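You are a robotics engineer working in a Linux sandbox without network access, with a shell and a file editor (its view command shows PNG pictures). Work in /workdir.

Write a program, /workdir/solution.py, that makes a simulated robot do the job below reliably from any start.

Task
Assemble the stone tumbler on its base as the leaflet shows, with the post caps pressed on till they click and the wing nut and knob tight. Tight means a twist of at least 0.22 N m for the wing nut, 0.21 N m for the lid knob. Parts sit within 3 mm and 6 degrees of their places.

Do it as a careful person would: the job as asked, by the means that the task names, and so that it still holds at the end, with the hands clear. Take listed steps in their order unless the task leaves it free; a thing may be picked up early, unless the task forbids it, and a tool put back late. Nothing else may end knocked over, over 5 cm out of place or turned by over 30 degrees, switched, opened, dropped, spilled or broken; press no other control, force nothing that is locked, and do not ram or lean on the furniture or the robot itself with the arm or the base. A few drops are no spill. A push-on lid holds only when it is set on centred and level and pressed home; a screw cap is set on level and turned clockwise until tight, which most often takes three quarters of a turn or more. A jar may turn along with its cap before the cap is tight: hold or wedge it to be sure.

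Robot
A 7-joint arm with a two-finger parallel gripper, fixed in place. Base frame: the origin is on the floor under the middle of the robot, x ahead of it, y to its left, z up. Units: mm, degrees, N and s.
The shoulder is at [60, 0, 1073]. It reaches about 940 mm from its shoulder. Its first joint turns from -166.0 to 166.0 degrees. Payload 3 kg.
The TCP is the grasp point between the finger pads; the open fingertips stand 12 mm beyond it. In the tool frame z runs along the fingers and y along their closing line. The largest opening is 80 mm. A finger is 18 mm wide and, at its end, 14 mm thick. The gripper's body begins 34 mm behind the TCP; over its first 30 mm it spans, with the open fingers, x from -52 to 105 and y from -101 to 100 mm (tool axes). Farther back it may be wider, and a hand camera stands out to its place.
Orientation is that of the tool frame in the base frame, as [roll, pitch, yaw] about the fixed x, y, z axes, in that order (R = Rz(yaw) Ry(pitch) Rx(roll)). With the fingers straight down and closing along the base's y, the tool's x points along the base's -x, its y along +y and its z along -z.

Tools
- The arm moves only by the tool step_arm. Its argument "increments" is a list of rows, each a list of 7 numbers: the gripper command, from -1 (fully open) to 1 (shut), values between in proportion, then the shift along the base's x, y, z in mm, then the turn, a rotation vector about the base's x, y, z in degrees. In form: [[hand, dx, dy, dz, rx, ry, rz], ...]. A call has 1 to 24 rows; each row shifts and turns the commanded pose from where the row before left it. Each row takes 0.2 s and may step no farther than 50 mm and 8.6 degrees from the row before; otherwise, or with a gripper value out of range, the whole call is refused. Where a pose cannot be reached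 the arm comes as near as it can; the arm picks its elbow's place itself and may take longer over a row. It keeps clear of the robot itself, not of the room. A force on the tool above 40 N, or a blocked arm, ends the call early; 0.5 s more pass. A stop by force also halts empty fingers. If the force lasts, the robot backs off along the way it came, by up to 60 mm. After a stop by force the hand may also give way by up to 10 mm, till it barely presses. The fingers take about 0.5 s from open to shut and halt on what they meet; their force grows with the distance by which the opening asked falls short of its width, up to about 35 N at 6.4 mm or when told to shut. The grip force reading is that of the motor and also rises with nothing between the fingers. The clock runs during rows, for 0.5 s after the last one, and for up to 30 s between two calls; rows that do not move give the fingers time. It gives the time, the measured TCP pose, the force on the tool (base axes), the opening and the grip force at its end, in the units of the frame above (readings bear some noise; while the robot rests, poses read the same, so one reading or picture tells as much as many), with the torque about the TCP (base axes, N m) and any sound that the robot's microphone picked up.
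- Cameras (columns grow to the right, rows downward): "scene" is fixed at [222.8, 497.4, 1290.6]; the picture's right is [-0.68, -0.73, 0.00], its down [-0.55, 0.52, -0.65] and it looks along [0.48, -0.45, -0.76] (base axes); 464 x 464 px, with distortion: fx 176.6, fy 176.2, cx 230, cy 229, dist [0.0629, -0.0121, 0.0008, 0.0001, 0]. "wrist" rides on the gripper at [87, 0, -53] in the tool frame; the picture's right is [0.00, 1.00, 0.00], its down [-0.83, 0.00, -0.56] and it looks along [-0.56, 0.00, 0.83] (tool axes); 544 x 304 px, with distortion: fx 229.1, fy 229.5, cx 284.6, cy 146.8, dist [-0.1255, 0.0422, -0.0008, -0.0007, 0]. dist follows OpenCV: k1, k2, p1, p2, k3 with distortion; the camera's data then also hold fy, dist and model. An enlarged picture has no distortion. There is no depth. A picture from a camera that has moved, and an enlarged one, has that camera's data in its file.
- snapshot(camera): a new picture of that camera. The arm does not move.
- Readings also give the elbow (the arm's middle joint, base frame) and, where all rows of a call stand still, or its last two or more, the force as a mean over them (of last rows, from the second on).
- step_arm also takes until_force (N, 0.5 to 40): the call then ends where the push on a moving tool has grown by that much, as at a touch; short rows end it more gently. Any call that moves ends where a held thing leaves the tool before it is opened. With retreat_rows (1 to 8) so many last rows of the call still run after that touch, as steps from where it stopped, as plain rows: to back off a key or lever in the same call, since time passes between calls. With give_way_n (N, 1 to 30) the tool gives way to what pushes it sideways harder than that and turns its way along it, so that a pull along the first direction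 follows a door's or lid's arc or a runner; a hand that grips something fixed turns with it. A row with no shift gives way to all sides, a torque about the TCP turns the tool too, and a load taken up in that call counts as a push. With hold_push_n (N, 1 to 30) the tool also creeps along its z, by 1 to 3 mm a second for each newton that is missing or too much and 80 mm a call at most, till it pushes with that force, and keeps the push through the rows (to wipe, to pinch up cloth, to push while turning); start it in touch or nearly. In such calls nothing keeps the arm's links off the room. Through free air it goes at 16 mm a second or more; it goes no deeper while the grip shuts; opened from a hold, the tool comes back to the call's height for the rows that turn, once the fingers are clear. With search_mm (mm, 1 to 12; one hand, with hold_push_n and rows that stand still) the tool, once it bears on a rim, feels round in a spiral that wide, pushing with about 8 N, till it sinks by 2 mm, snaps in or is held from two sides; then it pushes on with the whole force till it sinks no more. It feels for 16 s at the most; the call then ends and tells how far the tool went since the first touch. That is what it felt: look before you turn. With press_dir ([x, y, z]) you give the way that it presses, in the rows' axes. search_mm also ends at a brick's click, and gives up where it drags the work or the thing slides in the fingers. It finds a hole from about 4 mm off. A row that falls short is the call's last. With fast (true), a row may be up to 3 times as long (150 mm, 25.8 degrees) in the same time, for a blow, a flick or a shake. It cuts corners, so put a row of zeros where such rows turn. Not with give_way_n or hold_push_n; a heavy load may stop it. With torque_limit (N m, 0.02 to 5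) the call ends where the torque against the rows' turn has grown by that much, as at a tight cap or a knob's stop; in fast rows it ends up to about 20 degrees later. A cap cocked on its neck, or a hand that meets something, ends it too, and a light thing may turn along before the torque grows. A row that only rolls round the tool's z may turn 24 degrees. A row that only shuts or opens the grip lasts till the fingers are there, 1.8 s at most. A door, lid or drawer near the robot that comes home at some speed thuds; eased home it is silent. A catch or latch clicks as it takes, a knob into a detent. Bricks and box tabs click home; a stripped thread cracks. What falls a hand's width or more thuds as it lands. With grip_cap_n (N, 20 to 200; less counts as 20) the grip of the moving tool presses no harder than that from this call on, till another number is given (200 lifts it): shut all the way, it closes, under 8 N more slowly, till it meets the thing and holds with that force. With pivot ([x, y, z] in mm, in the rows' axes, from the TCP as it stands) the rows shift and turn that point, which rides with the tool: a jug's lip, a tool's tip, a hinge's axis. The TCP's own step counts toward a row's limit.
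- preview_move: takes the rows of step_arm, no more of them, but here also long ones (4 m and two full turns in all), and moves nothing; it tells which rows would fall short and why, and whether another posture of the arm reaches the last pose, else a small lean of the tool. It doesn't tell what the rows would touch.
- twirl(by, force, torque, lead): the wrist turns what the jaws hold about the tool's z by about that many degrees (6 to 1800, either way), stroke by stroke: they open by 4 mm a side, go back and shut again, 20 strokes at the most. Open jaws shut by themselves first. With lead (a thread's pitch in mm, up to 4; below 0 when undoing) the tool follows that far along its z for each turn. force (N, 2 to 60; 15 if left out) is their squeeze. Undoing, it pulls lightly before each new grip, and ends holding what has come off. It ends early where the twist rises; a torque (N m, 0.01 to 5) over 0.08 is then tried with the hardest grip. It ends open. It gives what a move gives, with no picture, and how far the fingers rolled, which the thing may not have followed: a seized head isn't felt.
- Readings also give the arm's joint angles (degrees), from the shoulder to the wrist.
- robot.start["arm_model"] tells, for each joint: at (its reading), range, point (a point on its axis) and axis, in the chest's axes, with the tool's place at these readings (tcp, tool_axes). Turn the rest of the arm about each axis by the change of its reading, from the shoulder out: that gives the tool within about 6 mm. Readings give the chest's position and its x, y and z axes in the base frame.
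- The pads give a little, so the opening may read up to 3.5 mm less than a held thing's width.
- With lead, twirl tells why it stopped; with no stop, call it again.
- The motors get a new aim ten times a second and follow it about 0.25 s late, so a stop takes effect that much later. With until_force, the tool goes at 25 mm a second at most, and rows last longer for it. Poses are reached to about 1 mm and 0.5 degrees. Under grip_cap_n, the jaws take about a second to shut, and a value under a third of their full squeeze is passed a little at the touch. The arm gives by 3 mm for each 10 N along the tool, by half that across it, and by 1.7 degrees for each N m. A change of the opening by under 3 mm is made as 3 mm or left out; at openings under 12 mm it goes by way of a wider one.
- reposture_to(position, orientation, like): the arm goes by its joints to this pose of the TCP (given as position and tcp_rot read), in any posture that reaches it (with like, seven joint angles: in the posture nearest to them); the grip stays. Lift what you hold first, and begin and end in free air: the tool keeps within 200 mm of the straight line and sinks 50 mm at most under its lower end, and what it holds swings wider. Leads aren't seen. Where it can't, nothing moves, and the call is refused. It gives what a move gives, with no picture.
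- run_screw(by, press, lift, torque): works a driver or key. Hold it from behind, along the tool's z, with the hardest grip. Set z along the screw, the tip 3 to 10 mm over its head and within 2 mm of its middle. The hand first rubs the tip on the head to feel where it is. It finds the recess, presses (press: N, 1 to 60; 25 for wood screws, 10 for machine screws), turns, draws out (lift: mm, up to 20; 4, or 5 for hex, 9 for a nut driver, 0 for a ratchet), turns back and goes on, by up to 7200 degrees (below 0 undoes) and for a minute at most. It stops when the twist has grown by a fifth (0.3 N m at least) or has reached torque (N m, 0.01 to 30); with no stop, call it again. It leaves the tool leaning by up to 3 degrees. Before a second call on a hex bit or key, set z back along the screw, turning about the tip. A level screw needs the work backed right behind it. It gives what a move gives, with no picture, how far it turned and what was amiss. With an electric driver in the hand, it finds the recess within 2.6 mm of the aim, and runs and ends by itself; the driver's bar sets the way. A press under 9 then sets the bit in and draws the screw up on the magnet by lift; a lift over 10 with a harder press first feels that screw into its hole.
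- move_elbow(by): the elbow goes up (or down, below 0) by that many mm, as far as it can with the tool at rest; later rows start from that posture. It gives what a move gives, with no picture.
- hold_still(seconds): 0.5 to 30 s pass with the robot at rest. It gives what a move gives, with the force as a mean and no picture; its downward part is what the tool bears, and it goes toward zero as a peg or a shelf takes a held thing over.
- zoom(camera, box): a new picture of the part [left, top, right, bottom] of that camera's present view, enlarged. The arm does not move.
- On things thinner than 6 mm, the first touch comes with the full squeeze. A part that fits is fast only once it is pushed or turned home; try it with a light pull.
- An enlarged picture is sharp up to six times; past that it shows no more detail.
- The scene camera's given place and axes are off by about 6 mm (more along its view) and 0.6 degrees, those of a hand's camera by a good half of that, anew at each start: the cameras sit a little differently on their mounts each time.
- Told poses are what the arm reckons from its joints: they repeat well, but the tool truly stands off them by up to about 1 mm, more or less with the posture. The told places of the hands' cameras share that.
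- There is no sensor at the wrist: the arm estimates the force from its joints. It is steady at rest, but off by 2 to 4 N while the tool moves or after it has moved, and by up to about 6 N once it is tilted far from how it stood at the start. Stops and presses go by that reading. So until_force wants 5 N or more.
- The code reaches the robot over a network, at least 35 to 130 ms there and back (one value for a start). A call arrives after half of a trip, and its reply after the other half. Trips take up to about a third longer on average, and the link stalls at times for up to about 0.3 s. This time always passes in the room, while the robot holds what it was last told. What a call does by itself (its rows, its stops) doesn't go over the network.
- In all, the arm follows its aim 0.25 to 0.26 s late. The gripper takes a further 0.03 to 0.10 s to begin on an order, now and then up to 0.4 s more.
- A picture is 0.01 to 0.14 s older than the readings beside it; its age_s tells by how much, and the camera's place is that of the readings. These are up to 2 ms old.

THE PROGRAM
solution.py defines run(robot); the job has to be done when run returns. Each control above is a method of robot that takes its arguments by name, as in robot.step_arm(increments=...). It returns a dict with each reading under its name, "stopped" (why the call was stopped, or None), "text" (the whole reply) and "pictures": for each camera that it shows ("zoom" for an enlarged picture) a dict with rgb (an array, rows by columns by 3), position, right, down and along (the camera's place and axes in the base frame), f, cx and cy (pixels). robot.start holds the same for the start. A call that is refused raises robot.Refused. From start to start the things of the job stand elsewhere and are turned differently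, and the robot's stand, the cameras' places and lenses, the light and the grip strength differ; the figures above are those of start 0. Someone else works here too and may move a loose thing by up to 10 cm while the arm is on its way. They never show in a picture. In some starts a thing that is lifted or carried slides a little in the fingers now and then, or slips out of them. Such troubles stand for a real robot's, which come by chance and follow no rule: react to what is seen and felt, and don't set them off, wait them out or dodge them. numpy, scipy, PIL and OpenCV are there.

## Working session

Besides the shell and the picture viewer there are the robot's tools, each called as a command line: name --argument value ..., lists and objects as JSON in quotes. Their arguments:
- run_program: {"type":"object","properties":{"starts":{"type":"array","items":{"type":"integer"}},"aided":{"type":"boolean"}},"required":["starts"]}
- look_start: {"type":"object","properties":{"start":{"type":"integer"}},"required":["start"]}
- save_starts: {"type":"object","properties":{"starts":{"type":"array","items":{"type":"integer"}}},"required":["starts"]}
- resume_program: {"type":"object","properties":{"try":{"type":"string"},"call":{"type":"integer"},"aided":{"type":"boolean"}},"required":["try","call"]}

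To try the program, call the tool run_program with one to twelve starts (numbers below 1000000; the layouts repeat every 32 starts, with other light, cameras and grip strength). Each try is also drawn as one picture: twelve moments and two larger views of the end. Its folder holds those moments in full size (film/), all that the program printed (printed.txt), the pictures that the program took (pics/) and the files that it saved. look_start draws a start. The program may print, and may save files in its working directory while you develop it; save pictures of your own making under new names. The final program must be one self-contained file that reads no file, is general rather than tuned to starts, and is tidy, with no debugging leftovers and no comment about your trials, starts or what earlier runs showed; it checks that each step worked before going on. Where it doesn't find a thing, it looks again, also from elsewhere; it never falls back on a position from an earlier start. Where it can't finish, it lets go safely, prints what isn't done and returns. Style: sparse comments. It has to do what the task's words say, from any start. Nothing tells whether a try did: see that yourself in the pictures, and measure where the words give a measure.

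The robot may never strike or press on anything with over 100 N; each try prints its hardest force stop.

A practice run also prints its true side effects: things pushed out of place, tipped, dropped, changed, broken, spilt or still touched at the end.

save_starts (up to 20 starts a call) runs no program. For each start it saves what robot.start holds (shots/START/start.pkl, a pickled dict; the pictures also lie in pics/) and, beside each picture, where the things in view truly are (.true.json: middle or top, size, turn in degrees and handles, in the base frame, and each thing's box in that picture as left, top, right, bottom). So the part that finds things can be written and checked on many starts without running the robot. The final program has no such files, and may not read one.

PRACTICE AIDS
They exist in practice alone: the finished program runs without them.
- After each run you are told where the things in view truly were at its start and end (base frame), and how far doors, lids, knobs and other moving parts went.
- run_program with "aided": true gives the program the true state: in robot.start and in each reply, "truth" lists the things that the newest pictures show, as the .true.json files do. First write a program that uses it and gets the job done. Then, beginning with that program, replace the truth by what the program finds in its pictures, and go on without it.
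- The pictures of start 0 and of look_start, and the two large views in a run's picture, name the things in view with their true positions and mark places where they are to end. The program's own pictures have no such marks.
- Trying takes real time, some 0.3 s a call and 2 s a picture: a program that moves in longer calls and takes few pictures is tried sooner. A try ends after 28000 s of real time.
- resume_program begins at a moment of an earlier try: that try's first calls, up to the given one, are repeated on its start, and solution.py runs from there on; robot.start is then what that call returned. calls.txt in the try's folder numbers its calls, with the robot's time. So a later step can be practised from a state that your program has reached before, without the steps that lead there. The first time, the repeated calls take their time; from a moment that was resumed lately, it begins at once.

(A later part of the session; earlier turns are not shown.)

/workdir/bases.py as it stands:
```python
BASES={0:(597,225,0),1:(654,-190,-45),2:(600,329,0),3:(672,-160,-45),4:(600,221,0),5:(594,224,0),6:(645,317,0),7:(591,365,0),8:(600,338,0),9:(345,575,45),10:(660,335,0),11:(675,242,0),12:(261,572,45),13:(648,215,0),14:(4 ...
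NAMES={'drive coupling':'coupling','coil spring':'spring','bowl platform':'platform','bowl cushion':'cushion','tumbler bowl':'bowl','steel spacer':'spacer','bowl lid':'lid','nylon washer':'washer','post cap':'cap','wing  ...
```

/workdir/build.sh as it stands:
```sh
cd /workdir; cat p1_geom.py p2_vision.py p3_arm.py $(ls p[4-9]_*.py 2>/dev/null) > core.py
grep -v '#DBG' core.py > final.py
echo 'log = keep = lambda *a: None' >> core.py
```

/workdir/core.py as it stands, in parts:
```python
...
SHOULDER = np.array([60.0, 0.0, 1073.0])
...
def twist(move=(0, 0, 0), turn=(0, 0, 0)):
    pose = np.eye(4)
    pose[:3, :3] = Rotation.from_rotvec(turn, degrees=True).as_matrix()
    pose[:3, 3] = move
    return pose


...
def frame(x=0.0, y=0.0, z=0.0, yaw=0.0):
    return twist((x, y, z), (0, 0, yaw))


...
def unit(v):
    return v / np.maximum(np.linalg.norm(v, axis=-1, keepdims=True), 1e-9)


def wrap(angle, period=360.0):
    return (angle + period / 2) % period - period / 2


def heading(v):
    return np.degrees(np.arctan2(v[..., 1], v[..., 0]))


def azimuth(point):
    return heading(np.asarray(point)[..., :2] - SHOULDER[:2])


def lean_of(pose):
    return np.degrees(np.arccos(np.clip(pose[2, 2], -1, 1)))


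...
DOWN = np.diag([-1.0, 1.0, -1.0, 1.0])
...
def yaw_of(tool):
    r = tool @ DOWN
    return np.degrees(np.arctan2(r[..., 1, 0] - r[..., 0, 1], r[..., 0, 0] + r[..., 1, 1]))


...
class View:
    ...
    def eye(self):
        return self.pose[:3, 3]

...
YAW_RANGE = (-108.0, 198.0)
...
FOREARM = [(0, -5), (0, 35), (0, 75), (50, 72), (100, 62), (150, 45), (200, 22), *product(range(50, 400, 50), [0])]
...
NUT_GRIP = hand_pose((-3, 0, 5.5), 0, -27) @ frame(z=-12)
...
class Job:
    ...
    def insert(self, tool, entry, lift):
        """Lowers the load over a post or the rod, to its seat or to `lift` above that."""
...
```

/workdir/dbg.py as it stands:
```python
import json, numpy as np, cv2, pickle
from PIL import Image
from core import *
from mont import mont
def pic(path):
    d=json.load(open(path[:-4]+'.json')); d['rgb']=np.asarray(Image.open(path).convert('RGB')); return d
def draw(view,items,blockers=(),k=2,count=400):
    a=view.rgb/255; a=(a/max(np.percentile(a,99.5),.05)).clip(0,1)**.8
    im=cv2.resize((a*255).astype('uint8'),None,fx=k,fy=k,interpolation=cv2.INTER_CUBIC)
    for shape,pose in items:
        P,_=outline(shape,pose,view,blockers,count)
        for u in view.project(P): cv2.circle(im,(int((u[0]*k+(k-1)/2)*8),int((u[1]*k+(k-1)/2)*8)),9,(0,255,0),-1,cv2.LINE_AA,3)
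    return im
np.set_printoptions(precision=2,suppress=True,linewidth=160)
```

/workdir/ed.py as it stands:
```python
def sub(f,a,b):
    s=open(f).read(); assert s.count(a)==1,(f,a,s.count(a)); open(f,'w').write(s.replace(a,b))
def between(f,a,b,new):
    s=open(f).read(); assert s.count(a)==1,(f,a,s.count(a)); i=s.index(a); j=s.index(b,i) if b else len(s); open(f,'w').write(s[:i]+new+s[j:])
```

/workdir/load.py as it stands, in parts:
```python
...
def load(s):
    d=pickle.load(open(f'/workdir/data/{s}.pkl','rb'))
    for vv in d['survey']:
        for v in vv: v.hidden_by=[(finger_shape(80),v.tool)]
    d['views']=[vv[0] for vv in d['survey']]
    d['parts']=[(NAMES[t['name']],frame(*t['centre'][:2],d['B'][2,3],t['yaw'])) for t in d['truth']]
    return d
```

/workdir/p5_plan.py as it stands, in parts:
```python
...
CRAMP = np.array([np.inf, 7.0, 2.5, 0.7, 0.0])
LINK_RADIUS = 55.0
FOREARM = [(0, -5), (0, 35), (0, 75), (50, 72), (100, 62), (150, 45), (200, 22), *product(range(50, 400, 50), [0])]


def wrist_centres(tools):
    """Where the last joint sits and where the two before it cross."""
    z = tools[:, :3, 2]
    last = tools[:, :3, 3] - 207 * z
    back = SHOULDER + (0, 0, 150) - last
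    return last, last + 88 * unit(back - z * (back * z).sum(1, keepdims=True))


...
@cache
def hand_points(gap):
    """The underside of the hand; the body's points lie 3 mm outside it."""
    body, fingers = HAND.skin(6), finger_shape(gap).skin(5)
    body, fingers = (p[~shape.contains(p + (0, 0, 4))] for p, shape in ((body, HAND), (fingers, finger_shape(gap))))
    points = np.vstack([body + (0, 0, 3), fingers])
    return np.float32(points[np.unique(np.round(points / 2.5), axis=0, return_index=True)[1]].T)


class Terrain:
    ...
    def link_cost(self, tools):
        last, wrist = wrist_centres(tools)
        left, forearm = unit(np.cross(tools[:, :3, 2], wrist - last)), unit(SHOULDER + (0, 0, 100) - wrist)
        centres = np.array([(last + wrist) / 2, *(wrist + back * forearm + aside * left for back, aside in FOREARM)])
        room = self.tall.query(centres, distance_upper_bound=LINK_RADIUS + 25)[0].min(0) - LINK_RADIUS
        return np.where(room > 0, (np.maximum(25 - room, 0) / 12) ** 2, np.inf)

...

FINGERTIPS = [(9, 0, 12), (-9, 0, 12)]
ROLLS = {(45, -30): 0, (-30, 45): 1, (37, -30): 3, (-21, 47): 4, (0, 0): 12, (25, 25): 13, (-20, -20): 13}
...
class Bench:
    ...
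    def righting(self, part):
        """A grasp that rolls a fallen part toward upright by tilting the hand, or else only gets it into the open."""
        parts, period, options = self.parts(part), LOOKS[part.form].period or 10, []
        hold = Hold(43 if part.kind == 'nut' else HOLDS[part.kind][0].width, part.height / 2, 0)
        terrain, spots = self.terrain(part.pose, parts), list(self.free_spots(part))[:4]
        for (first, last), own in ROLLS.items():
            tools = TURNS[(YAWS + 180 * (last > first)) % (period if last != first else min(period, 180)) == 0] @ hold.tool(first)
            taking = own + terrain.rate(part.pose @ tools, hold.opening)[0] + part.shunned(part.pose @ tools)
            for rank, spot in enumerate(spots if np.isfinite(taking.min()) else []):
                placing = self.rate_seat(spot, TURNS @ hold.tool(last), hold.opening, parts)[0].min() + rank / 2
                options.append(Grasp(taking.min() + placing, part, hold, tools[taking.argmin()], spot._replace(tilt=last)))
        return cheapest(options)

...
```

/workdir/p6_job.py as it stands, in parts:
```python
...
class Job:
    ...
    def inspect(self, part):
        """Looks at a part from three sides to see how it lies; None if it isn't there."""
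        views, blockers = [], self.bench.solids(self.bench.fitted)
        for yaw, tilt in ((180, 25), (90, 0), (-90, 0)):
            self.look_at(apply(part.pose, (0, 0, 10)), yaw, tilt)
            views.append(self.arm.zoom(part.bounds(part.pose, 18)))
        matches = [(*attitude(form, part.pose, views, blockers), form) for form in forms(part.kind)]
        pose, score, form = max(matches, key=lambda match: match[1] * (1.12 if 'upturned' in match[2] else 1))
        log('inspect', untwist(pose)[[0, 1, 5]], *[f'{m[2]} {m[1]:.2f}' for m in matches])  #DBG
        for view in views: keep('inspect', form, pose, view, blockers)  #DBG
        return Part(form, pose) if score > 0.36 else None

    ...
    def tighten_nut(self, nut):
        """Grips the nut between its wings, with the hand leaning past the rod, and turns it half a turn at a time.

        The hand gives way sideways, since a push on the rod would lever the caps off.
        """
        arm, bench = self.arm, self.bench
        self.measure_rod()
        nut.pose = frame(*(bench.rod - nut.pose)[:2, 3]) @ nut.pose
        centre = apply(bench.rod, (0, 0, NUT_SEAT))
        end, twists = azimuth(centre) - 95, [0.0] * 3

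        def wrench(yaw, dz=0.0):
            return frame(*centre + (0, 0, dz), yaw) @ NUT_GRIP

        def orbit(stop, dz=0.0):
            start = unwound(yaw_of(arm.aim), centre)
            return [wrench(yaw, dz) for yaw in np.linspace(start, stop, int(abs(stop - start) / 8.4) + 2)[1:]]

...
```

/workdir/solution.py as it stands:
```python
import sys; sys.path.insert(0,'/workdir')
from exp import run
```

```bash
cd /workdir; cat > /tmp/e.py <<'E'
import sys; sys.path.insert(0,'/workdir')
from ed import *
f='p5_plan.py'
between(f,"def wrist_centres(tools):","@cache\ndef hand_points",'''def posture(tools):
    """With the elbow straight up: where the last joint sits, where the two before it cross, and the way to the elbow."""
    z = tools[:, :3, 2]
    last = tools[:, :3, 3] - 207 * z
    wrist = last + 88 * unit(SHOULDER - last)
    for _ in range(3):
        back, far = unit(SHOULDER - wrist), np.linalg.norm(SHOULDER - wrist, axis=1, keepdims=True)
        angle = np.arccos(np.clip((LOWER_ARM ** 2 - UPPER_ARM ** 2 + far ** 2) / (2 * LOWER_ARM * far), -1, 1)) + 0.21
        forearm = np.cos(angle) * back + np.sin(angle) * unit((0, 0, 1) - back * back[:, 2:])
        square = forearm - z * (forearm * z).sum(1, keepdims=True)
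        wrist = last + 88 * unit(square * np.sign((square * back).sum(1, keepdims=True)))
    return last, wrist, forearm


def strain(tools):
    """A cost that grows toward the limits of the arm's reach and of its last joint, and toward a straight wrist."""
    last, wrist, forearm = posture(tools)
    stretch, side = np.linalg.norm(wrist - SHOULDER, axis=1), unit(wrist - last)
    bend = np.degrees(np.arctan2((forearm * side).sum(1), -(forearm * tools[:, :3, 2]).sum(1)))
    roll = np.abs(wrap(heading(np.einsum('ni,nij->nj', side, tools[:, :3, :2])) - np.mean(YAW_RANGE)))
    cost = ((np.maximum(stretch - 660, 0) / 28) ** 2 + (np.maximum(310 - stretch, 0) / 45) ** 2
            + (np.clip(20 - bend, 0, 24) / 12) ** 2 + (roll / 170) ** 4)
    return np.where((stretch < 712) & (stretch > 215) & (roll < np.ptp(YAW_RANGE) / 2), cost, np.inf)


''')
sub(f,"LINK_RADIUS = 55.0\n","UPPER_ARM, LOWER_ARM, LINK_RADIUS = 326.6, 392.8, 55.0\n")
sub(f,'''        last, wrist = wrist_centres(tools)
        left, forearm = unit(np.cross(tools[:, :3, 2], wrist - last)), unit(SHOULDER + (0, 0, 100) - wrist)
''','''        last, wrist, forearm = posture(tools)
        left = unit(np.cross(tools[:, :3, 2], wrist - last))
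''')
sub(f,"FINGERTIPS = [(9, 0, 12), (-9, 0, 12)]","FINGERTIPS = [(10, 0, 12.2), (-10, 0, 12.2)]")
sub(f,"part.height / 2, 0)","part.height / 2, 0, floor=0.5)")
E
python3 /tmp/e.py; sh build.sh; cat > /tmp/a.py <<'E'
import sys; sys.path.insert(0,'/workdir')
from dbg import *
M=pickle.load(open('/workdir/shots/13/start.pkl','rb'))['arm_model']
def fk(q):
    T=np.eye(4)
    for a,p,at,x in zip(M['axis'],M['point'],M['at'],q):
        T=T@frame(*p)@twist(turn=unit(np.array(a))*(x-at))@frame(*-np.array(p))
    t=np.eye(4); t[:3,:3]=np.array(M['tool_axes']).T; t[:3,3]=M['tcp']
    return frame(z=1073)@T@t
def info(t):
    T=t[None]; last,wrist,f=posture(T); side=unit(wrist-last)
    return np.r_[np.linalg.norm(wrist-SHOULDER),np.degrees(np.arctan2((f*side).sum(),-(f*T[:,:3,2]).sum())),heading(np.einsum('ni,nij->nj',side,T[:,:3,:2])),strain(T)]
r=np.random.default_rng(0); n=0
while n<14:
    q=[r.uniform(-30,60),r.uniform(-30,70),0,r.uniform(40,160),r.uniform(-50,50),r.uniform(-10,100),r.uniform(-200,110)]
    t=fk(q)
    if lean_of(t@DOWN)<45 and 740<t[2,3]<1050: n+=1; print(np.round(q[3:]),info(t),round(lean_of(t@DOWN)),round(wrap(yaw_of(t)-azimuth(t[:3,3]))))
print('fail',info(fk([133.8,36.3,-60.8,150.1,-51.4,-4.6,118.8])))
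for rr in (540,580,690):
    print(rr)
    for yaw in (125,90,45,0,-45,-70,-95): print('  ',yaw,info(frame(60+rr,0,879,yaw)@NUT_GRIP))
E
python3 /tmp/a.py
```

```text
[131.  -0.  48.  44.] [445.11  48.31 -43.59   0.07] 15 -43
[42. 36. 98. 97.] [713.22  97.85 -96.58    inf] 45 -111
[72.  4. 39. 89.] [664.63  38.78 -88.62   0.41] 7 -92
[ 156.    6.   18. -125.] [314.44  18.56 125.07   0.06] 8 119
[125.  -4.  46.  45.] [472.01  45.91 -44.82   0.08] 8 -42
[ 57.  20.  80. 104.] [ 695.14   80.37 -104.36    2.17] 23 -115
[158.  47.  45.  34.] [305.57  45.38 -33.43   0.05] 39 -91
[144.  20.  22.  38.] [380.66  22.39 -37.91   0.06] 8 -57
[ 111.  -37.   70. -113.] [537.1   69.9  113.06   0.03] 36 141
[113. -43.  17. -22.] [526.82  16.95  20.3    0.07] 22 60
[157. -39.  40. -78.] [308.67  39.78  77.12   0.  ] 24 116
[87. -3. 81. 11.] [623.19  80.72 -11.01   0.01] 40 -8
[133. -33.  53. -34.] [433.61  53.55  33.59   0.  ] 26 61
[ 128.    2.   41. -111.] [459.46  41.   111.1    0.02] 17 109
fail [ 381.78   24.16 -146.89     inf]
540
   125 [525.49  64.34 144.95   0.12]
   90 [472.18  48.34 124.77   0.05]
   45 [416.74  22.24 100.51   0.01]
   0 [360.71  -5.49   0.     4.  ]
   -45 [ 416.74   22.24 -100.51    0.54]
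   -70 [ 442.35   37.29 -113.71     inf]
   -95 [ 480.12   50.91 -127.58     inf]
580
   125 [564.42  67.67 143.29   0.11]
   90 [510.    50.61 122.31   0.04]
   45 [451.31  23.63  95.7    0.01]
   0 [400.56  -2.41   0.     3.49]
   -45 [451.31  23.63 -95.7    0.47]
   -70 [ 479.33   39.08 -110.63     inf]
   -95 [ 518.11   53.33 -125.23     inf]
690
   125 [671.63  81.06 137.64   0.26]
   90 [614.51  59.34 114.8    0.03]
   45 [548.93  29.52  82.48   0.  ]
   0 [510.26   7.43   0.     1.1 ]
   -45 [548.93  29.52 -82.48   0.32]
   -70 [ 581.84   46.13 -101.57    0.55]
   -95 [ 623.03   62.58 -118.02     inf]
```

```bash
cd /workdir; cat > /tmp/e.py <<'E'
import sys; sys.path.insert(0,'/workdir')
from ed import *
f='p6_job.py'
sub(f,"azimuth(centre) - 95,","azimuth(centre) - 70,")
sub(f,"        for yaw, tilt in ((180, 25), (90, 0), (-90, 0)):\n","        far = np.linalg.norm(part.pose[:2, 3] - SHOULDER[:2]) > 580\n        for yaw, tilt in ((180 * far, 25), (90, 0), (-90, 0)):\n")
E
python3 /tmp/e.py; sh build.sh; python3 t10.py; printf "import sys; sys.path.insert(0,'/workdir')\nfrom devrun import run\n" > solution.py
```

```text
0 12s 
1 12s 
3 13s MOVE bowl[ 70. 217.]r833 c5->[-146.  379.]
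5 11s 
6 11s 
9 11s MOVE cushion[147.  55.]r800 c2->[-133. -188.]
11 13s MOVE bowl[ 71. 208.]r857 c8->[ 44. 269.]
14 14s MOVE knob[-207. -343.]r233 c5->[  76. -320.]
15 13s MOVE bowl[ 78. 200.]r787 c3->[-66. 399.]
```

```bash
cd /workdir && ls && wc -l p*.py final.py && cat solution.py && cat devrun.py
```

```text
__pycache__
bak1
bases.py
build.sh
collect.py
core.py
data
dbg.py
dev.py
devrun.py
ed.py
exp.py
final.py
lay.py
load.py
m1.py
m2.py
m3.py
m4.py
m5.py
m6.py
meas.py
mont.py
ov.py
p1_geom.py
p2_vision.py
p3_arm.py
p4_find.py
p5_plan.py
p6_job.py
pics
res.py
runs
shots
solution.py
start0
t1.py
t10.py
t11.py
t12.py
t13.py
t14.py
t15.py
t2.py
t20.py
t21.py
t3.py
t4.py
t5.py
t6.py
t7.py
t8.py
t9.py
v.png
v1.png
   300 p1_geom.py
   184 p2_vision.py
   122 p3_arm.py
   177 p4_find.py
   366 p5_plan.py
   572 p6_job.py
  1692 final.py
  3413 total
import sys; sys.path.insert(0,'/workdir')
from devrun import run
import core, pickle, time, copy, traceback
from dbg import *
KEPT=[]; LAST={}; TIME={}; SH=dict(SHAPES,rod=ROD_TIP)
def fmt(x):
    if isinstance(x,(float,np.floating)): return f'{x:.2f}'
    if isinstance(x,core.Seat): return f'{x.kind}@{np.round(x.at)}'+('' if x.guide else ' TABLE')
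    return str(x)
F=[None]
def log(*a): F[0].write(' '.join(map(fmt,a))+'\n'); F[0].flush()
KIND={id(s):k for k,s in SHAPES.items()}
def keep(tag,kind,pose,view,blockers):
    v=copy.copy(view); v.__dict__.pop('tones',None); v.__dict__.pop('clear',None); v.hidden_by=[]
    KEPT.append(dict(tag=tag,kind=kind,pose=pose,view=v,gap=LAST['gap'],blockers=[(KIND.get(id(s)),p) for s,p in blockers],truth=LAST.get('truth')))
    log('   #',len(KEPT)-1,[(t['centre'],t.get('tilt')) for t in LAST.get('truth') or [] if NAMES.get(t['name'])==kind and np.hypot(*(t['centre'][:2]-pose[:2,3]))<20] or '')
    cv2.imwrite(f'd{len(KEPT)-1:03d}_{tag}_{kind}.jpg',draw(view,[(SH[kind],pose)],blockers)[...,::-1])
from bases import NAMES
class Spy:
    def __init__(s,r): s._r=r; s.start=r.start; s.Refused=r.Refused; s.n=0
    def __getattr__(s,k):
        def f(**kw):
            t0=time.time(); r=getattr(s._r,k)(**kw); s.n+=1; T=TIME.setdefault(k,[0,0]); T[0]+=1; T[1]+=round(time.time()-t0,1)
            if 'finger_gap' in r: LAST['gap']=r['finger_gap']
            if r.get('pictures'): LAST['truth']=r.get('truth')
            if r.get('stopped') and 'as was asked' not in r['stopped'] or r.get('heard') or any(x.startswith('out of reach') for x in r): log('   !',s.n,k,r.get('stopped'),r.get('heard',''),r.get('position'),r.get('joint angles'),[x for x in r if x.startswith('out of')])
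            return r
        return f
def run(robot,main=None):
    F[0]=open('log.txt','w'); core.log=log; core.keep=keep; KEPT.clear(); t=time.time()
    core.print=lambda *a:(log('PRINT',*a),print(*a) if not str(a[0]).startswith('cal') else 0)
    try: (main or core.run)(Spy(robot))
    except Exception: log(traceback.format_exc()); print(traceback.format_exc()[-600:])
    finally: pickle.dump(KEPT,open('kept.pkl','wb')); log('real',round(time.time()-t),TIME); TIME.clear()
```

```bash
cd /workdir && sh build.sh && cat p3_arm.py && sed -n 1,290p p6_job.py
```

```text
# ---------------------------------------------------------------- the arm

YAW_RANGE = (-108.0, 198.0)
STRIDE = 45.0


def unwound(yaw, point):
    """The yaw, counted so that the last joint stays within its travel at that point."""
    middle = azimuth(point) + np.mean(YAW_RANGE)
    return middle + wrap(yaw - middle)


def raised(pose, dz):
    return frame(z=dz) @ pose


class Arm:
    """`pose` and `aim` are those of the fingers, which stand `offset` off the told TCP."""

    def __init__(self, robot):
        self.robot, self.grip, self.heard = robot, -1.0, ''
        self.mount = self.offset = np.eye(4)
        self.read(robot.start)
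        self.aim = self.pose
        self.lens = robot.start['pictures']['wrist']
        self.bracket = inv(self.pose) @ View(self.lens).told

    def read(self, reply):
        self.reply = reply
        turn = Rotation.from_euler('xyz', reply['tcp_rot'], degrees=True)
        self.pose = twist(reply['position'], turn.as_rotvec(degrees=True)) @ self.offset
        self.gap = reply['finger_gap']
        self.force = np.array(reply.get('mean force', reply['ft_force']))
        self.heard += str(reply.get('heard', ''))
        self.stopped = reply['stopped'] or next((key for key in reply if key.startswith('out of reach')), None)

    def adjust(self, mount, offset):
        self.mount, self.offset = mount, offset
        self.pose, self.aim, self.bracket = self.pose @ offset, self.aim @ offset, inv(offset) @ self.bracket

    @property
    def point(self):
        return self.pose[:3, 3]

    def follow(self, poses, rest=1, **options):
        """Commands these poses, one after the other. False if the arm stopped on the way."""
        rows = []
        for pose in poses:
            shift, turn = ((pose - self.aim) @ inv(self.offset))[:3, 3], untwist(pose @ inv(self.aim))[3:]
            n = int(max(np.linalg.norm(shift) / 49.5, np.linalg.norm(turn) / 8.5)) + 1
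            rows += [[self.grip, *(shift / n).tolist(), *(turn / n).tolist()]] * n
            self.aim = pose
        rows += [[self.grip] + [0.0] * 6] * rest
        for first in range(0, len(rows), 24):
            self.read(self.robot.step_arm(increments=rows[first:first + 24], **options))
            if self.stopped:
                self.aim = self.pose
                return False
        return True

    def line(self, start, goal, step=STRIDE, turn_step=8.2):
        """Poses along a straight line, the yaw going the way that the last joint allows."""
        yaws = [unwound(yaw_of(p), p[:3, 3]) for p in (start, goal)]
        leans = [untwist(frame(yaw=-y) @ p @ DOWN)[3:] for y, p in zip(yaws, (start, goal))]
        turn = abs(yaws[1] - yaws[0]) + np.linalg.norm(leans[1] - leans[0])
        n = int(np.ceil(max(np.linalg.norm(goal[:3, 3] - start[:3, 3]) / step, turn / turn_step, 0.01)))
        shares = np.arange(1, n + 1) / n
        if n > 2 and step > 10:
            shares = np.r_[0.4 / n, shares[:-1], 1 - 0.4 / n, 1]
        return [frame(*((1 - s) * start[:3, 3] + s * goal[:3, 3]), (1 - s) * yaws[0] + s * yaws[1])
                @ twist(turn=(1 - s) * leans[0] + s * leans[1]) @ DOWN for s in shares]

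    def move(self, *goals, step=STRIDE, rest=2, **options):
        poses = []
        for goal in goals:
            poses += self.line(poses[-1] if poses else self.aim, goal, step)
        return self.follow(poses, rest, **options)

    def go(self, *goals, **options):
        if not self.move(*goals, **options):
            raise Trouble(f'the arm stopped on its way: {self.stopped}')

    def use(self, control, **options):
        """Calls a control that moves the arm by itself."""
        self.read(getattr(self.robot, control)(**options))
        self.aim = self.pose

    def settle(self, goal, tolerance):
        """Takes out what friction leaves between the tool and the goal."""
        for _ in range(3):
            error = goal[:3, 3] - self.point
            turn = untwist(goal @ inv(self.pose))[3:]
            if np.linalg.norm(error[:2]) < tolerance and abs(error[2]) < 2 * tolerance and np.abs(turn).max() < 1.5 * tolerance:
                break
            aim = twist(turn=0.6 * turn) @ self.aim
            aim[:3, 3] = self.aim[:3, 3] + 0.8 * error
            if not self.move(aim, rest=1):
                break

    def open_to(self, gap):
        self.grip = float(np.clip(1 - gap / 40, -1, 1))
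        self.follow([], 3)

    def camera(self, tool=None):
        return (self.pose if tool is None else tool) @ self.bracket @ self.mount

    def view(self, picture):
        view = View(picture, self.mount)
        view.tool, view.gap = view.told @ inv(self.bracket), self.gap
        view.hidden_by = [(finger_shape(round(self.gap)), view.tool)]
        return view

    def snapshot(self):
        return self.view(self.robot.snapshot(camera='wrist')['pictures']['wrist'])

    def zoom(self, points):
        """An enlarged picture that holds these points."""
        view = View(self.lens)
        view.pose = self.camera()
        return self.view(self.robot.zoom(camera='wrist', box=view.box(points))['pictures']['zoom'])


# ---------------------------------------------------------------- the job

STATIONS = [(90, v, 180) for v in (270, 90, -90, -270)] + [(-120, v, 0) for v in (-270, -90, 90, 250)]
TABLE_MIDDLE, TABLE_REACH = frame(-15, 65), (235, 435)
ROD_TIP = Shape([Lathe([(0, 0), (2.8, 0), (2.8, 15), (2.95, 15), (2.95, 28.8), (1.95, 30), (0, 30)], at=(0, 0, -30))])
NUT_GRIP = hand_pose((-3, 0, 5.5), 0, -27) @ frame(z=-12)
NUT_SEAT, KNOB_SEAT = 149.0, 206.0
NUT_TORQUE, KNOB_TORQUE = 0.33, 0.35


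class Load(NamedTuple):
    """A part in the fingers: its pose in the tool's frame, the opening that lets it go, and how it looked at first."""
    part: Part
    pose: np.ndarray
    opening: float
    seen: tuple = None


class Job:
    def __init__(self, robot):
        self.robot, self.arm = robot, Arm(robot)
        self.bench = self.load = None
        self.mirages = []

    # ------------------------------------------------------------ getting about

    def clearance(self, *tools):
        """The height from which the hand and its load pass over everything."""
        points = hand_points(80).T
        if self.load:
            points = np.vstack([points, apply(self.load.pose, self.load.part.shape.skin(6))])
        ceiling = self.bench.ceiling(self.load and self.load.part)
        return ceiling + 18 - min((points @ tool[2, :3]).min() for tool in tools)

    def hub(self):
        az = azimuth(self.bench.base[:3, 3]) - 10
        return hand_pose(apply(frame(*SHOULDER[:2], 0, az), (500, 0, TABLE + 320)), az + 45)

    def travel(self, goal, opening=None):
        """Up, across above everything, and down."""
        arm = self.arm
        z = self.clearance(arm.pose, goal)
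        up, over = (raised(pose, max(z - pose[2, 3], 0)) for pose in (arm.pose, goal))
        middle = arm.line(up, over, 10)
        middle = middle[len(middle) // 2]
        routes = [[up, over], [up, frame(*(self.hub() - middle)[:2, 3]) @ middle, over]]
        strains = [self.bench.strain(np.array(sum((arm.line(a, b)[:-1] for a, b in zip(r, r[1:])), [up]))) for r in routes]
        costs = [len(r) + 2 * np.isinf(s).sum() + s.clip(0, 6).max() / 2 for s, r in zip(strains, routes)]
        if opening:
            if up[2, 3] > arm.point[2]:
                arm.go(up, rest=0)
            arm.grip = 1 - opening / 40
        arm.go(*routes[np.argmin(costs)], goal)

    def straighten(self):
        """Brings a drifted elbow back over the shoulder."""
        elbow = apply(frame(yaw=-azimuth(self.arm.point)), self.arm.reply['elbow'] - SHOULDER)
        if abs(elbow[1]) > 110:
            hub = self.hub()
            az = float(azimuth(hub[:3, 3]))
            self.travel(hub)
            log('straighten', elbow)  #DBG
            with suppress(self.robot.Refused):
                self.arm.use('reposture_to', position=hub[:3, 3].tolist(), orientation=[180, 0, float(wrap(az + 225))],
                             like=[az, 0, 0, 130, 0, 50, -45])

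    # ------------------------------------------------------------ looking about

    def guess_base(self, picture):
        """Where the scene camera may be showing the base, the likeliest place first."""
        scene, guesses = View(picture), []
        for pose, score in likely_places('base', [scene], frame(450, 100, TABLE), (450, 700), 3):
            box = scene.box(apply(pose, np.vstack([circle(150, 0), circle(130, 100)])))
            view = View(self.robot.zoom(camera='scene', box=box)['pictures']['zoom'])
            pose, match = best_match(SHAPES['base'], around(pose, 45, 3, span(9, 3)), [view], step=3)
            log('guess', untwist(pose), score, match)  #DBG
            guesses.append((match, pose))
        return [pose for match, pose in sorted(guesses, key=lambda guess: -guess[0]) if match > 0.27]

    def swing(self, az, tilt=0.0):
        """Turns about the shoulder with the hand drawn in."""
        arm = self.arm
        reach = min(np.linalg.norm(arm.point[:2] - SHOULDER[:2]), 400)
        start, yaw = azimuth(arm.point), yaw_of(arm.pose)
        arm.go(*[hand_pose(apply(frame(*SHOULDER[:2], 0, start + s * (az - start)), (reach, 0, TABLE + 310)),
                           yaw + s * wrap(az - yaw), s * tilt) for s in np.linspace(0, 1, 6)], rest=4)

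    def find_base(self):
        arm, shape = self.arm, SHAPES['base']
        guesses = self.guess_base(self.robot.start['pictures']['scene'])
        for az in (0, -30, 15, None):
            for pose in guesses:
                toward = azimuth(pose[:3, 3])
                self.swing(toward)
                arm.go(hand_pose(pose[:3, 3] + (0, 0, 280), toward, 15), rest=4)
                view = arm.snapshot()
                pose, match = best_match(shape, around(pose, 45, 3, span(9, 3)), [view], step=3)
                log('wrist', untwist(pose), match)  #DBG
                if match > 0.2:
                    pose = Fit(shape, pose, [view], (5, 5, 0, 0, 0, 3), reach=3).pose
                    return frame(*pose[:3, 3], toward - 22 + wrap(heading(pose[:2, 0]) - toward + 22, 90))
            if az is not None:
                self.swing(az)
                guesses = self.guess_base(self.robot.snapshot(camera='scene')['pictures']['scene'])
                guesses += [pose for pose, _ in likely_places('base', [arm.snapshot()], frame(*SHOULDER[:2], TABLE, az)
                                                              @ frame(600), (250, 350), 1)]
        raise Trouble('the base is nowhere to be seen')

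    def measure_base(self):
        """Finds the base, and with it how the hand camera really sits."""
        arm, base, views = self.arm, self.find_base(), []
        for yaw, z, tilt in ((0, 280, 15), (-90, 175, 0), (0, 175, 0), (90, 175, 0), (180, 175, 0), (180, 280, 15)):
            arm.go(hand_pose(base[:3, 3] + (0, 0, z), azimuth(base[:3, 3]) + yaw, tilt), rest=4)
            views.append(arm.zoom(apply(base, square(85, 0) + square(85, 50) + square(60, 108))))
        fingers = []
        for gap in (30, 55):
            arm.open_to(gap)
            fingers.append(arm.zoom(apply(arm.pose, list(product((-12, 12), (-gap / 2 - 20, gap / 2 + 20), (-10, 14))))))
        arm.open_to(80)
        mount, offset, base = calibrate(views, base, fingers)
        arm.adjust(mount, offset)
        self.bench = Bench(base)

    def look_at(self, spot, yaw, tilt):
        """Aims the hand camera at the spot, as well as the arm's reach allows."""
        tool = hand_pose((0, 0, 0), azimuth(spot) + yaw, tilt)
        camera = self.arm.camera(tool)
        tool[:3, 3] = spot - 330 * camera[:3, 2] - camera[:3, 3]
        out = tool[:2, 3] - SHOULDER[:2]
        tool[:2, 3] = SHOULDER[:2] + unit(out) * np.clip(np.linalg.norm(out), 340, 735 - 55 * np.cos(np.radians(yaw)) if tilt else 740)
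        tool[2, 3] = max(tool[2, 3], self.clearance(tool))
        tools = np.array([frame(*SHOULDER, -2 * k) @ frame(*-SHOULDER) @ tool for k in range(15)])
        self.travel(tools[(self.bench.strain(tools) + 0.1 * np.arange(15)).argmin()], 80)

    def survey(self, shift):
        """Pictures of the table round the base, from above."""
        base, views = self.bench.base, []
        for u, v, turn in STATIONS:
            spot = apply(base, (u + shift[0], v + shift[1], 0))
            self.look_at(spot, turn + np.clip(wrap(heading(base[:2, 0]) - azimuth(spot)), -60, 15), 25)
            views.append(self.arm.snapshot())
        return views

    def sightings(self, kind, count, views, known):
        """Ratings and parts for the places where this kind seems to be; it is searched for if some have gone."""
        bench = self.bench

        def sighting(form, place):
            pose, score, colour = identify(form, place, views, bench.solids(bench.fitted))
            doubts = sum(kind == other and apart(pose, mirage) < 6 for other, mirage in self.mirages)
            return score * colour ** 0.5 * 0.7 ** doubts, Part(form, pose)

        seen = [sighting(old.form, old.pose) for old in known if old.kind == kind]
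        if sum(rating > 0.45 for rating, _ in seen) < count:
            seen += [sighting(form, place) for form in (forms(kind) if known else [kind])
                     for place, _ in likely_places(form, views, bench.base @ TABLE_MIDDLE, TABLE_REACH, count + 6)]
        return seen

    def inspect(self, part):
        """Looks at a part from three sides to see how it lies; None if it isn't there."""
        views, blockers = [], self.bench.solids(self.bench.fitted)
        far = np.linalg.norm(part.pose[:2, 3] - SHOULDER[:2]) > 580
        for yaw, tilt in ((180 * far, 25), (90, 0), (-90, 0)):
            self.look_at(apply(part.pose, (0, 0, 10)), yaw, tilt)
            views.append(self.arm.zoom(part.bounds(part.pose, 18)))
        matches = [(*attitude(form, part.pose, views, blockers), form) for form in forms(part.kind)]
        pose, score, form = max(matches, key=lambda match: match[1] * (1.12 if 'upturned' in match[2] else 1))
        log('inspect', untwist(pose)[[0, 1, 5]], *[f'{m[2]} {m[1]:.2f}' for m in matches])  #DBG
        for view in views: keep('inspect', form, pose, view, blockers)  #DBG
        return Part(form, pose) if score > 0.36 else None

    def take_stock(self, attempt):
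        """Finds the parts that are still to be fitted."""
        bench, views, known, inspected = self.bench, [], self.bench.loose, []
        wanted = Counter(seat.kind for step in bench.steps for seat in step)
        bench.loose = known + [Part('platform', bench.base)] * ('platform' in wanted)

        def confirmed(part):
            for old in known:
                if old.form == part.form and apart(old.pose, part.pose) < 3:
                    return old
            if not known or forms(part.kind) == [part.kind]:
                return part
            for earlier, result in inspected:
                if earlier.kind == part.kind and apart(earlier.pose, part.pose) < 12:
                    return result
            inspected.append((part, self.inspect(part)))
            return inspected[-1][1]

        def free(part):
            return (np.abs((inv(bench.base) @ part.pose)[:2, 3]).max() > 76 and
                    all(apart(part.pose, other.pose) > 0.6 * (part.size + other.size) for other in found))

        for k in (attempt, attempt + 1):
            self.straighten()
            views += self.survey(apply(frame(yaw=140 * k), (35 * bool(k), 0, 0)))
            seen, found = [s for kind, count in wanted.items() for s in self.sightings(kind, count, views, known)], []
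            for rating, part in sorted(seen, key=lambda sighting: -sighting[0]):
                if rating > 0.27 and sum(other.kind == part.kind for other in found) < wanted[part.kind] and free(part):
                    if (part := confirmed(part)) and free(part):
                        found.append(part)
                        log('found', part.form, untwist(part.pose)[[0, 1, 5]], rating)  #DBG
            if len(found) == sum(wanted.values()):
                break
        bench.loose = found
        for old in known:
            if old.seat and sum(part.kind == old.kind for part in found) < wanted[old.kind] and self.seen_seated(old, 0.15):
                bench.note(old)

    # ------------------------------------------------------------ taking a part

    def sideways(self, tool):
        """The yaw a quarter turn from the tool's, on the side with room in the last joint."""
        yaw = unwound(yaw_of(tool), tool[:3, 3])
        return yaw - np.copysign(90, yaw - azimuth(tool[:3, 3]) - np.mean(YAW_RANGE))

    def sight_loose(self, part, reach):
        view, blockers = self.arm.zoom(part.bounds(part.pose, 8 + reach)), self.bench.solids(self.bench.parts(part))
        pose = identify(part.form, part.pose, [view], blockers, reach, 1.0)[0]
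        pose, score, colour = identify(part.form, pose, [view], blockers, 1.0, 0.5)
        fit = Fit(part.shape, pose, [view], (2, 2, 0, 0, 0, 3 * bool(LOOKS[part.form].period)), blockers=blockers, reach=0.8)
        log('  sight', part.kind, untwist(inv(part.pose) @ fit.pose)[[0, 1, 5]], score, colour, fit.quality)  #DBG
        keep('table', part.form, fit.pose, view, blockers)  #DBG
        return fit.pose, view, score

    def approach(self, grasp):
        """Brings the hand over the part, measuring it from two sides on the way."""
        part = grasp.part
        hover = raised(part.pose @ grasp.tool, 45 + 0.6 * part.size)
        yaw = self.sideways(hover)
        asides = [frame(*part.pose[:3, 3], yaw - yaw_of(hover)) @ frame(*-part.pose[:3, 3]) @ hover,
                  *(hand_pose(hover[:3, 3], yaw, tilt) for tilt in (0, 20, -15))]
        asides = np.array([raised(tool, max(self.clearance(tool, hover) - tool[2, 3], 0)) for tool in asides])
        self.travel(asides[(self.bench.strain(asides) + (0, 0.1, 0.3, 0.5)).argmin()], grasp.hold.opening)
        first = self.sight_loose(part, 6)
        if first[2] > 0.3:
            part.pose = first[0]
        self.travel(raised(part.pose @ grasp.tool, 45 + 0.6 * part.size))
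        pose, view, score = self.sight_loose(part, 4)
        if score < 0.3:
            self.mirages.append((part.kind, part.pose))
            raise Trouble(f'the {part.kind} is not where it was seen')
        part.pose = crossing([first[0], pose], [first[1], view]) if first[2] > 0.3 and apart(first[0], pose) < 4 else pose
        log('  crossing', untwist(inv(frame(yaw=yaw_of(hover))) @ frame(*(part.pose - pose)[:3, 3]))[:2])  #DBG

    def sight_load(self):
        """Where the held part seems to be in the tool's frame, and how well that fits."""
        part, held = self.load.part, self.load.pose
        view = self.arm.zoom(part.bounds(self.arm.pose @ held, 8))
        pivot, big = frame(*view.tool[:3, 3], yaw_of(view.tool)), part.size > 40
        poses = [pivot @ twist((0, 0, z), (0, swing, 0)) @ inv(pivot) @ view.tool @ held
                 for z in span(8, 0.5) for swing in span(8 * big, 0.5)]
        pose, score = best_match(part.shape, poses, [view], step=0.7)
        freedom = (0.5, 0.5, 2, 1.5, 2, 2) if big else (0, 0.3, 2, 0, 0, 0)
        fit = Fit(part.shape, pose, [view], freedom, about=pivot, reach=1.0 if big else 0.5)
        log('  held', untwist(inv(pivot) @ fit.pose @ inv(view.tool @ held) @ pivot), score, fit.quality)  #DBG
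        keep('held', part.form, view.tool @ held, view, [])  #DBG
        return inv(view.tool) @ fit.pose, score

    def take(self, grasp):
        arm, part, hold = self.arm, grasp.part, grasp.hold
        part.barred.append(part.pose @ grasp.tool)
        self.approach(grasp)
        tool = part.pose @ grasp.tool
        arm.go(raised(tool, 28), rest=0)
        if not (arm.move(tool, step=4, until_force=7) or arm.move(tool, step=2, until_force=7)):
            raise Trouble(f'something is in the way of the fingers at the {part.kind}')
        arm.settle(tool, 0.5)
        held = inv(arm.pose) @ part.pose
        held[1, 3] = inv(grasp.tool)[1, 3]
        arm.open_to(0)
        log('  gap', arm.gap, arm.force)  #DBG
        if arm.stopped or not max(hold.width - (10 if part.kind == 'cushion' else 3.5), 2.5) < arm.gap < hold.width + 2.2:
            if arm.gap > 2.5:
                self.mirages += [(other.kind, other.pose) for other in self.bench.loose
                                 if {part.kind, other.kind} <= {'spacer', 'washer'} or other is part]
            arm.open_to(hold.opening)
            raise Trouble(f'the fingers did not close on the {part.kind}')
        part.barred.pop()
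        self.load = Load(part, held, hold.opening)
        self.load = self.load._replace(seen=self.sight_load())

    # ------------------------------------------------------------ setting it down

    def lower(self, z, force, slow=()):
        """Goes straight down to z, slowly near the `slow` heights; returns the height that it got to."""
        arm, heights = self.arm, [self.arm.aim[2, 3]]
        while heights[-1] > z:
```

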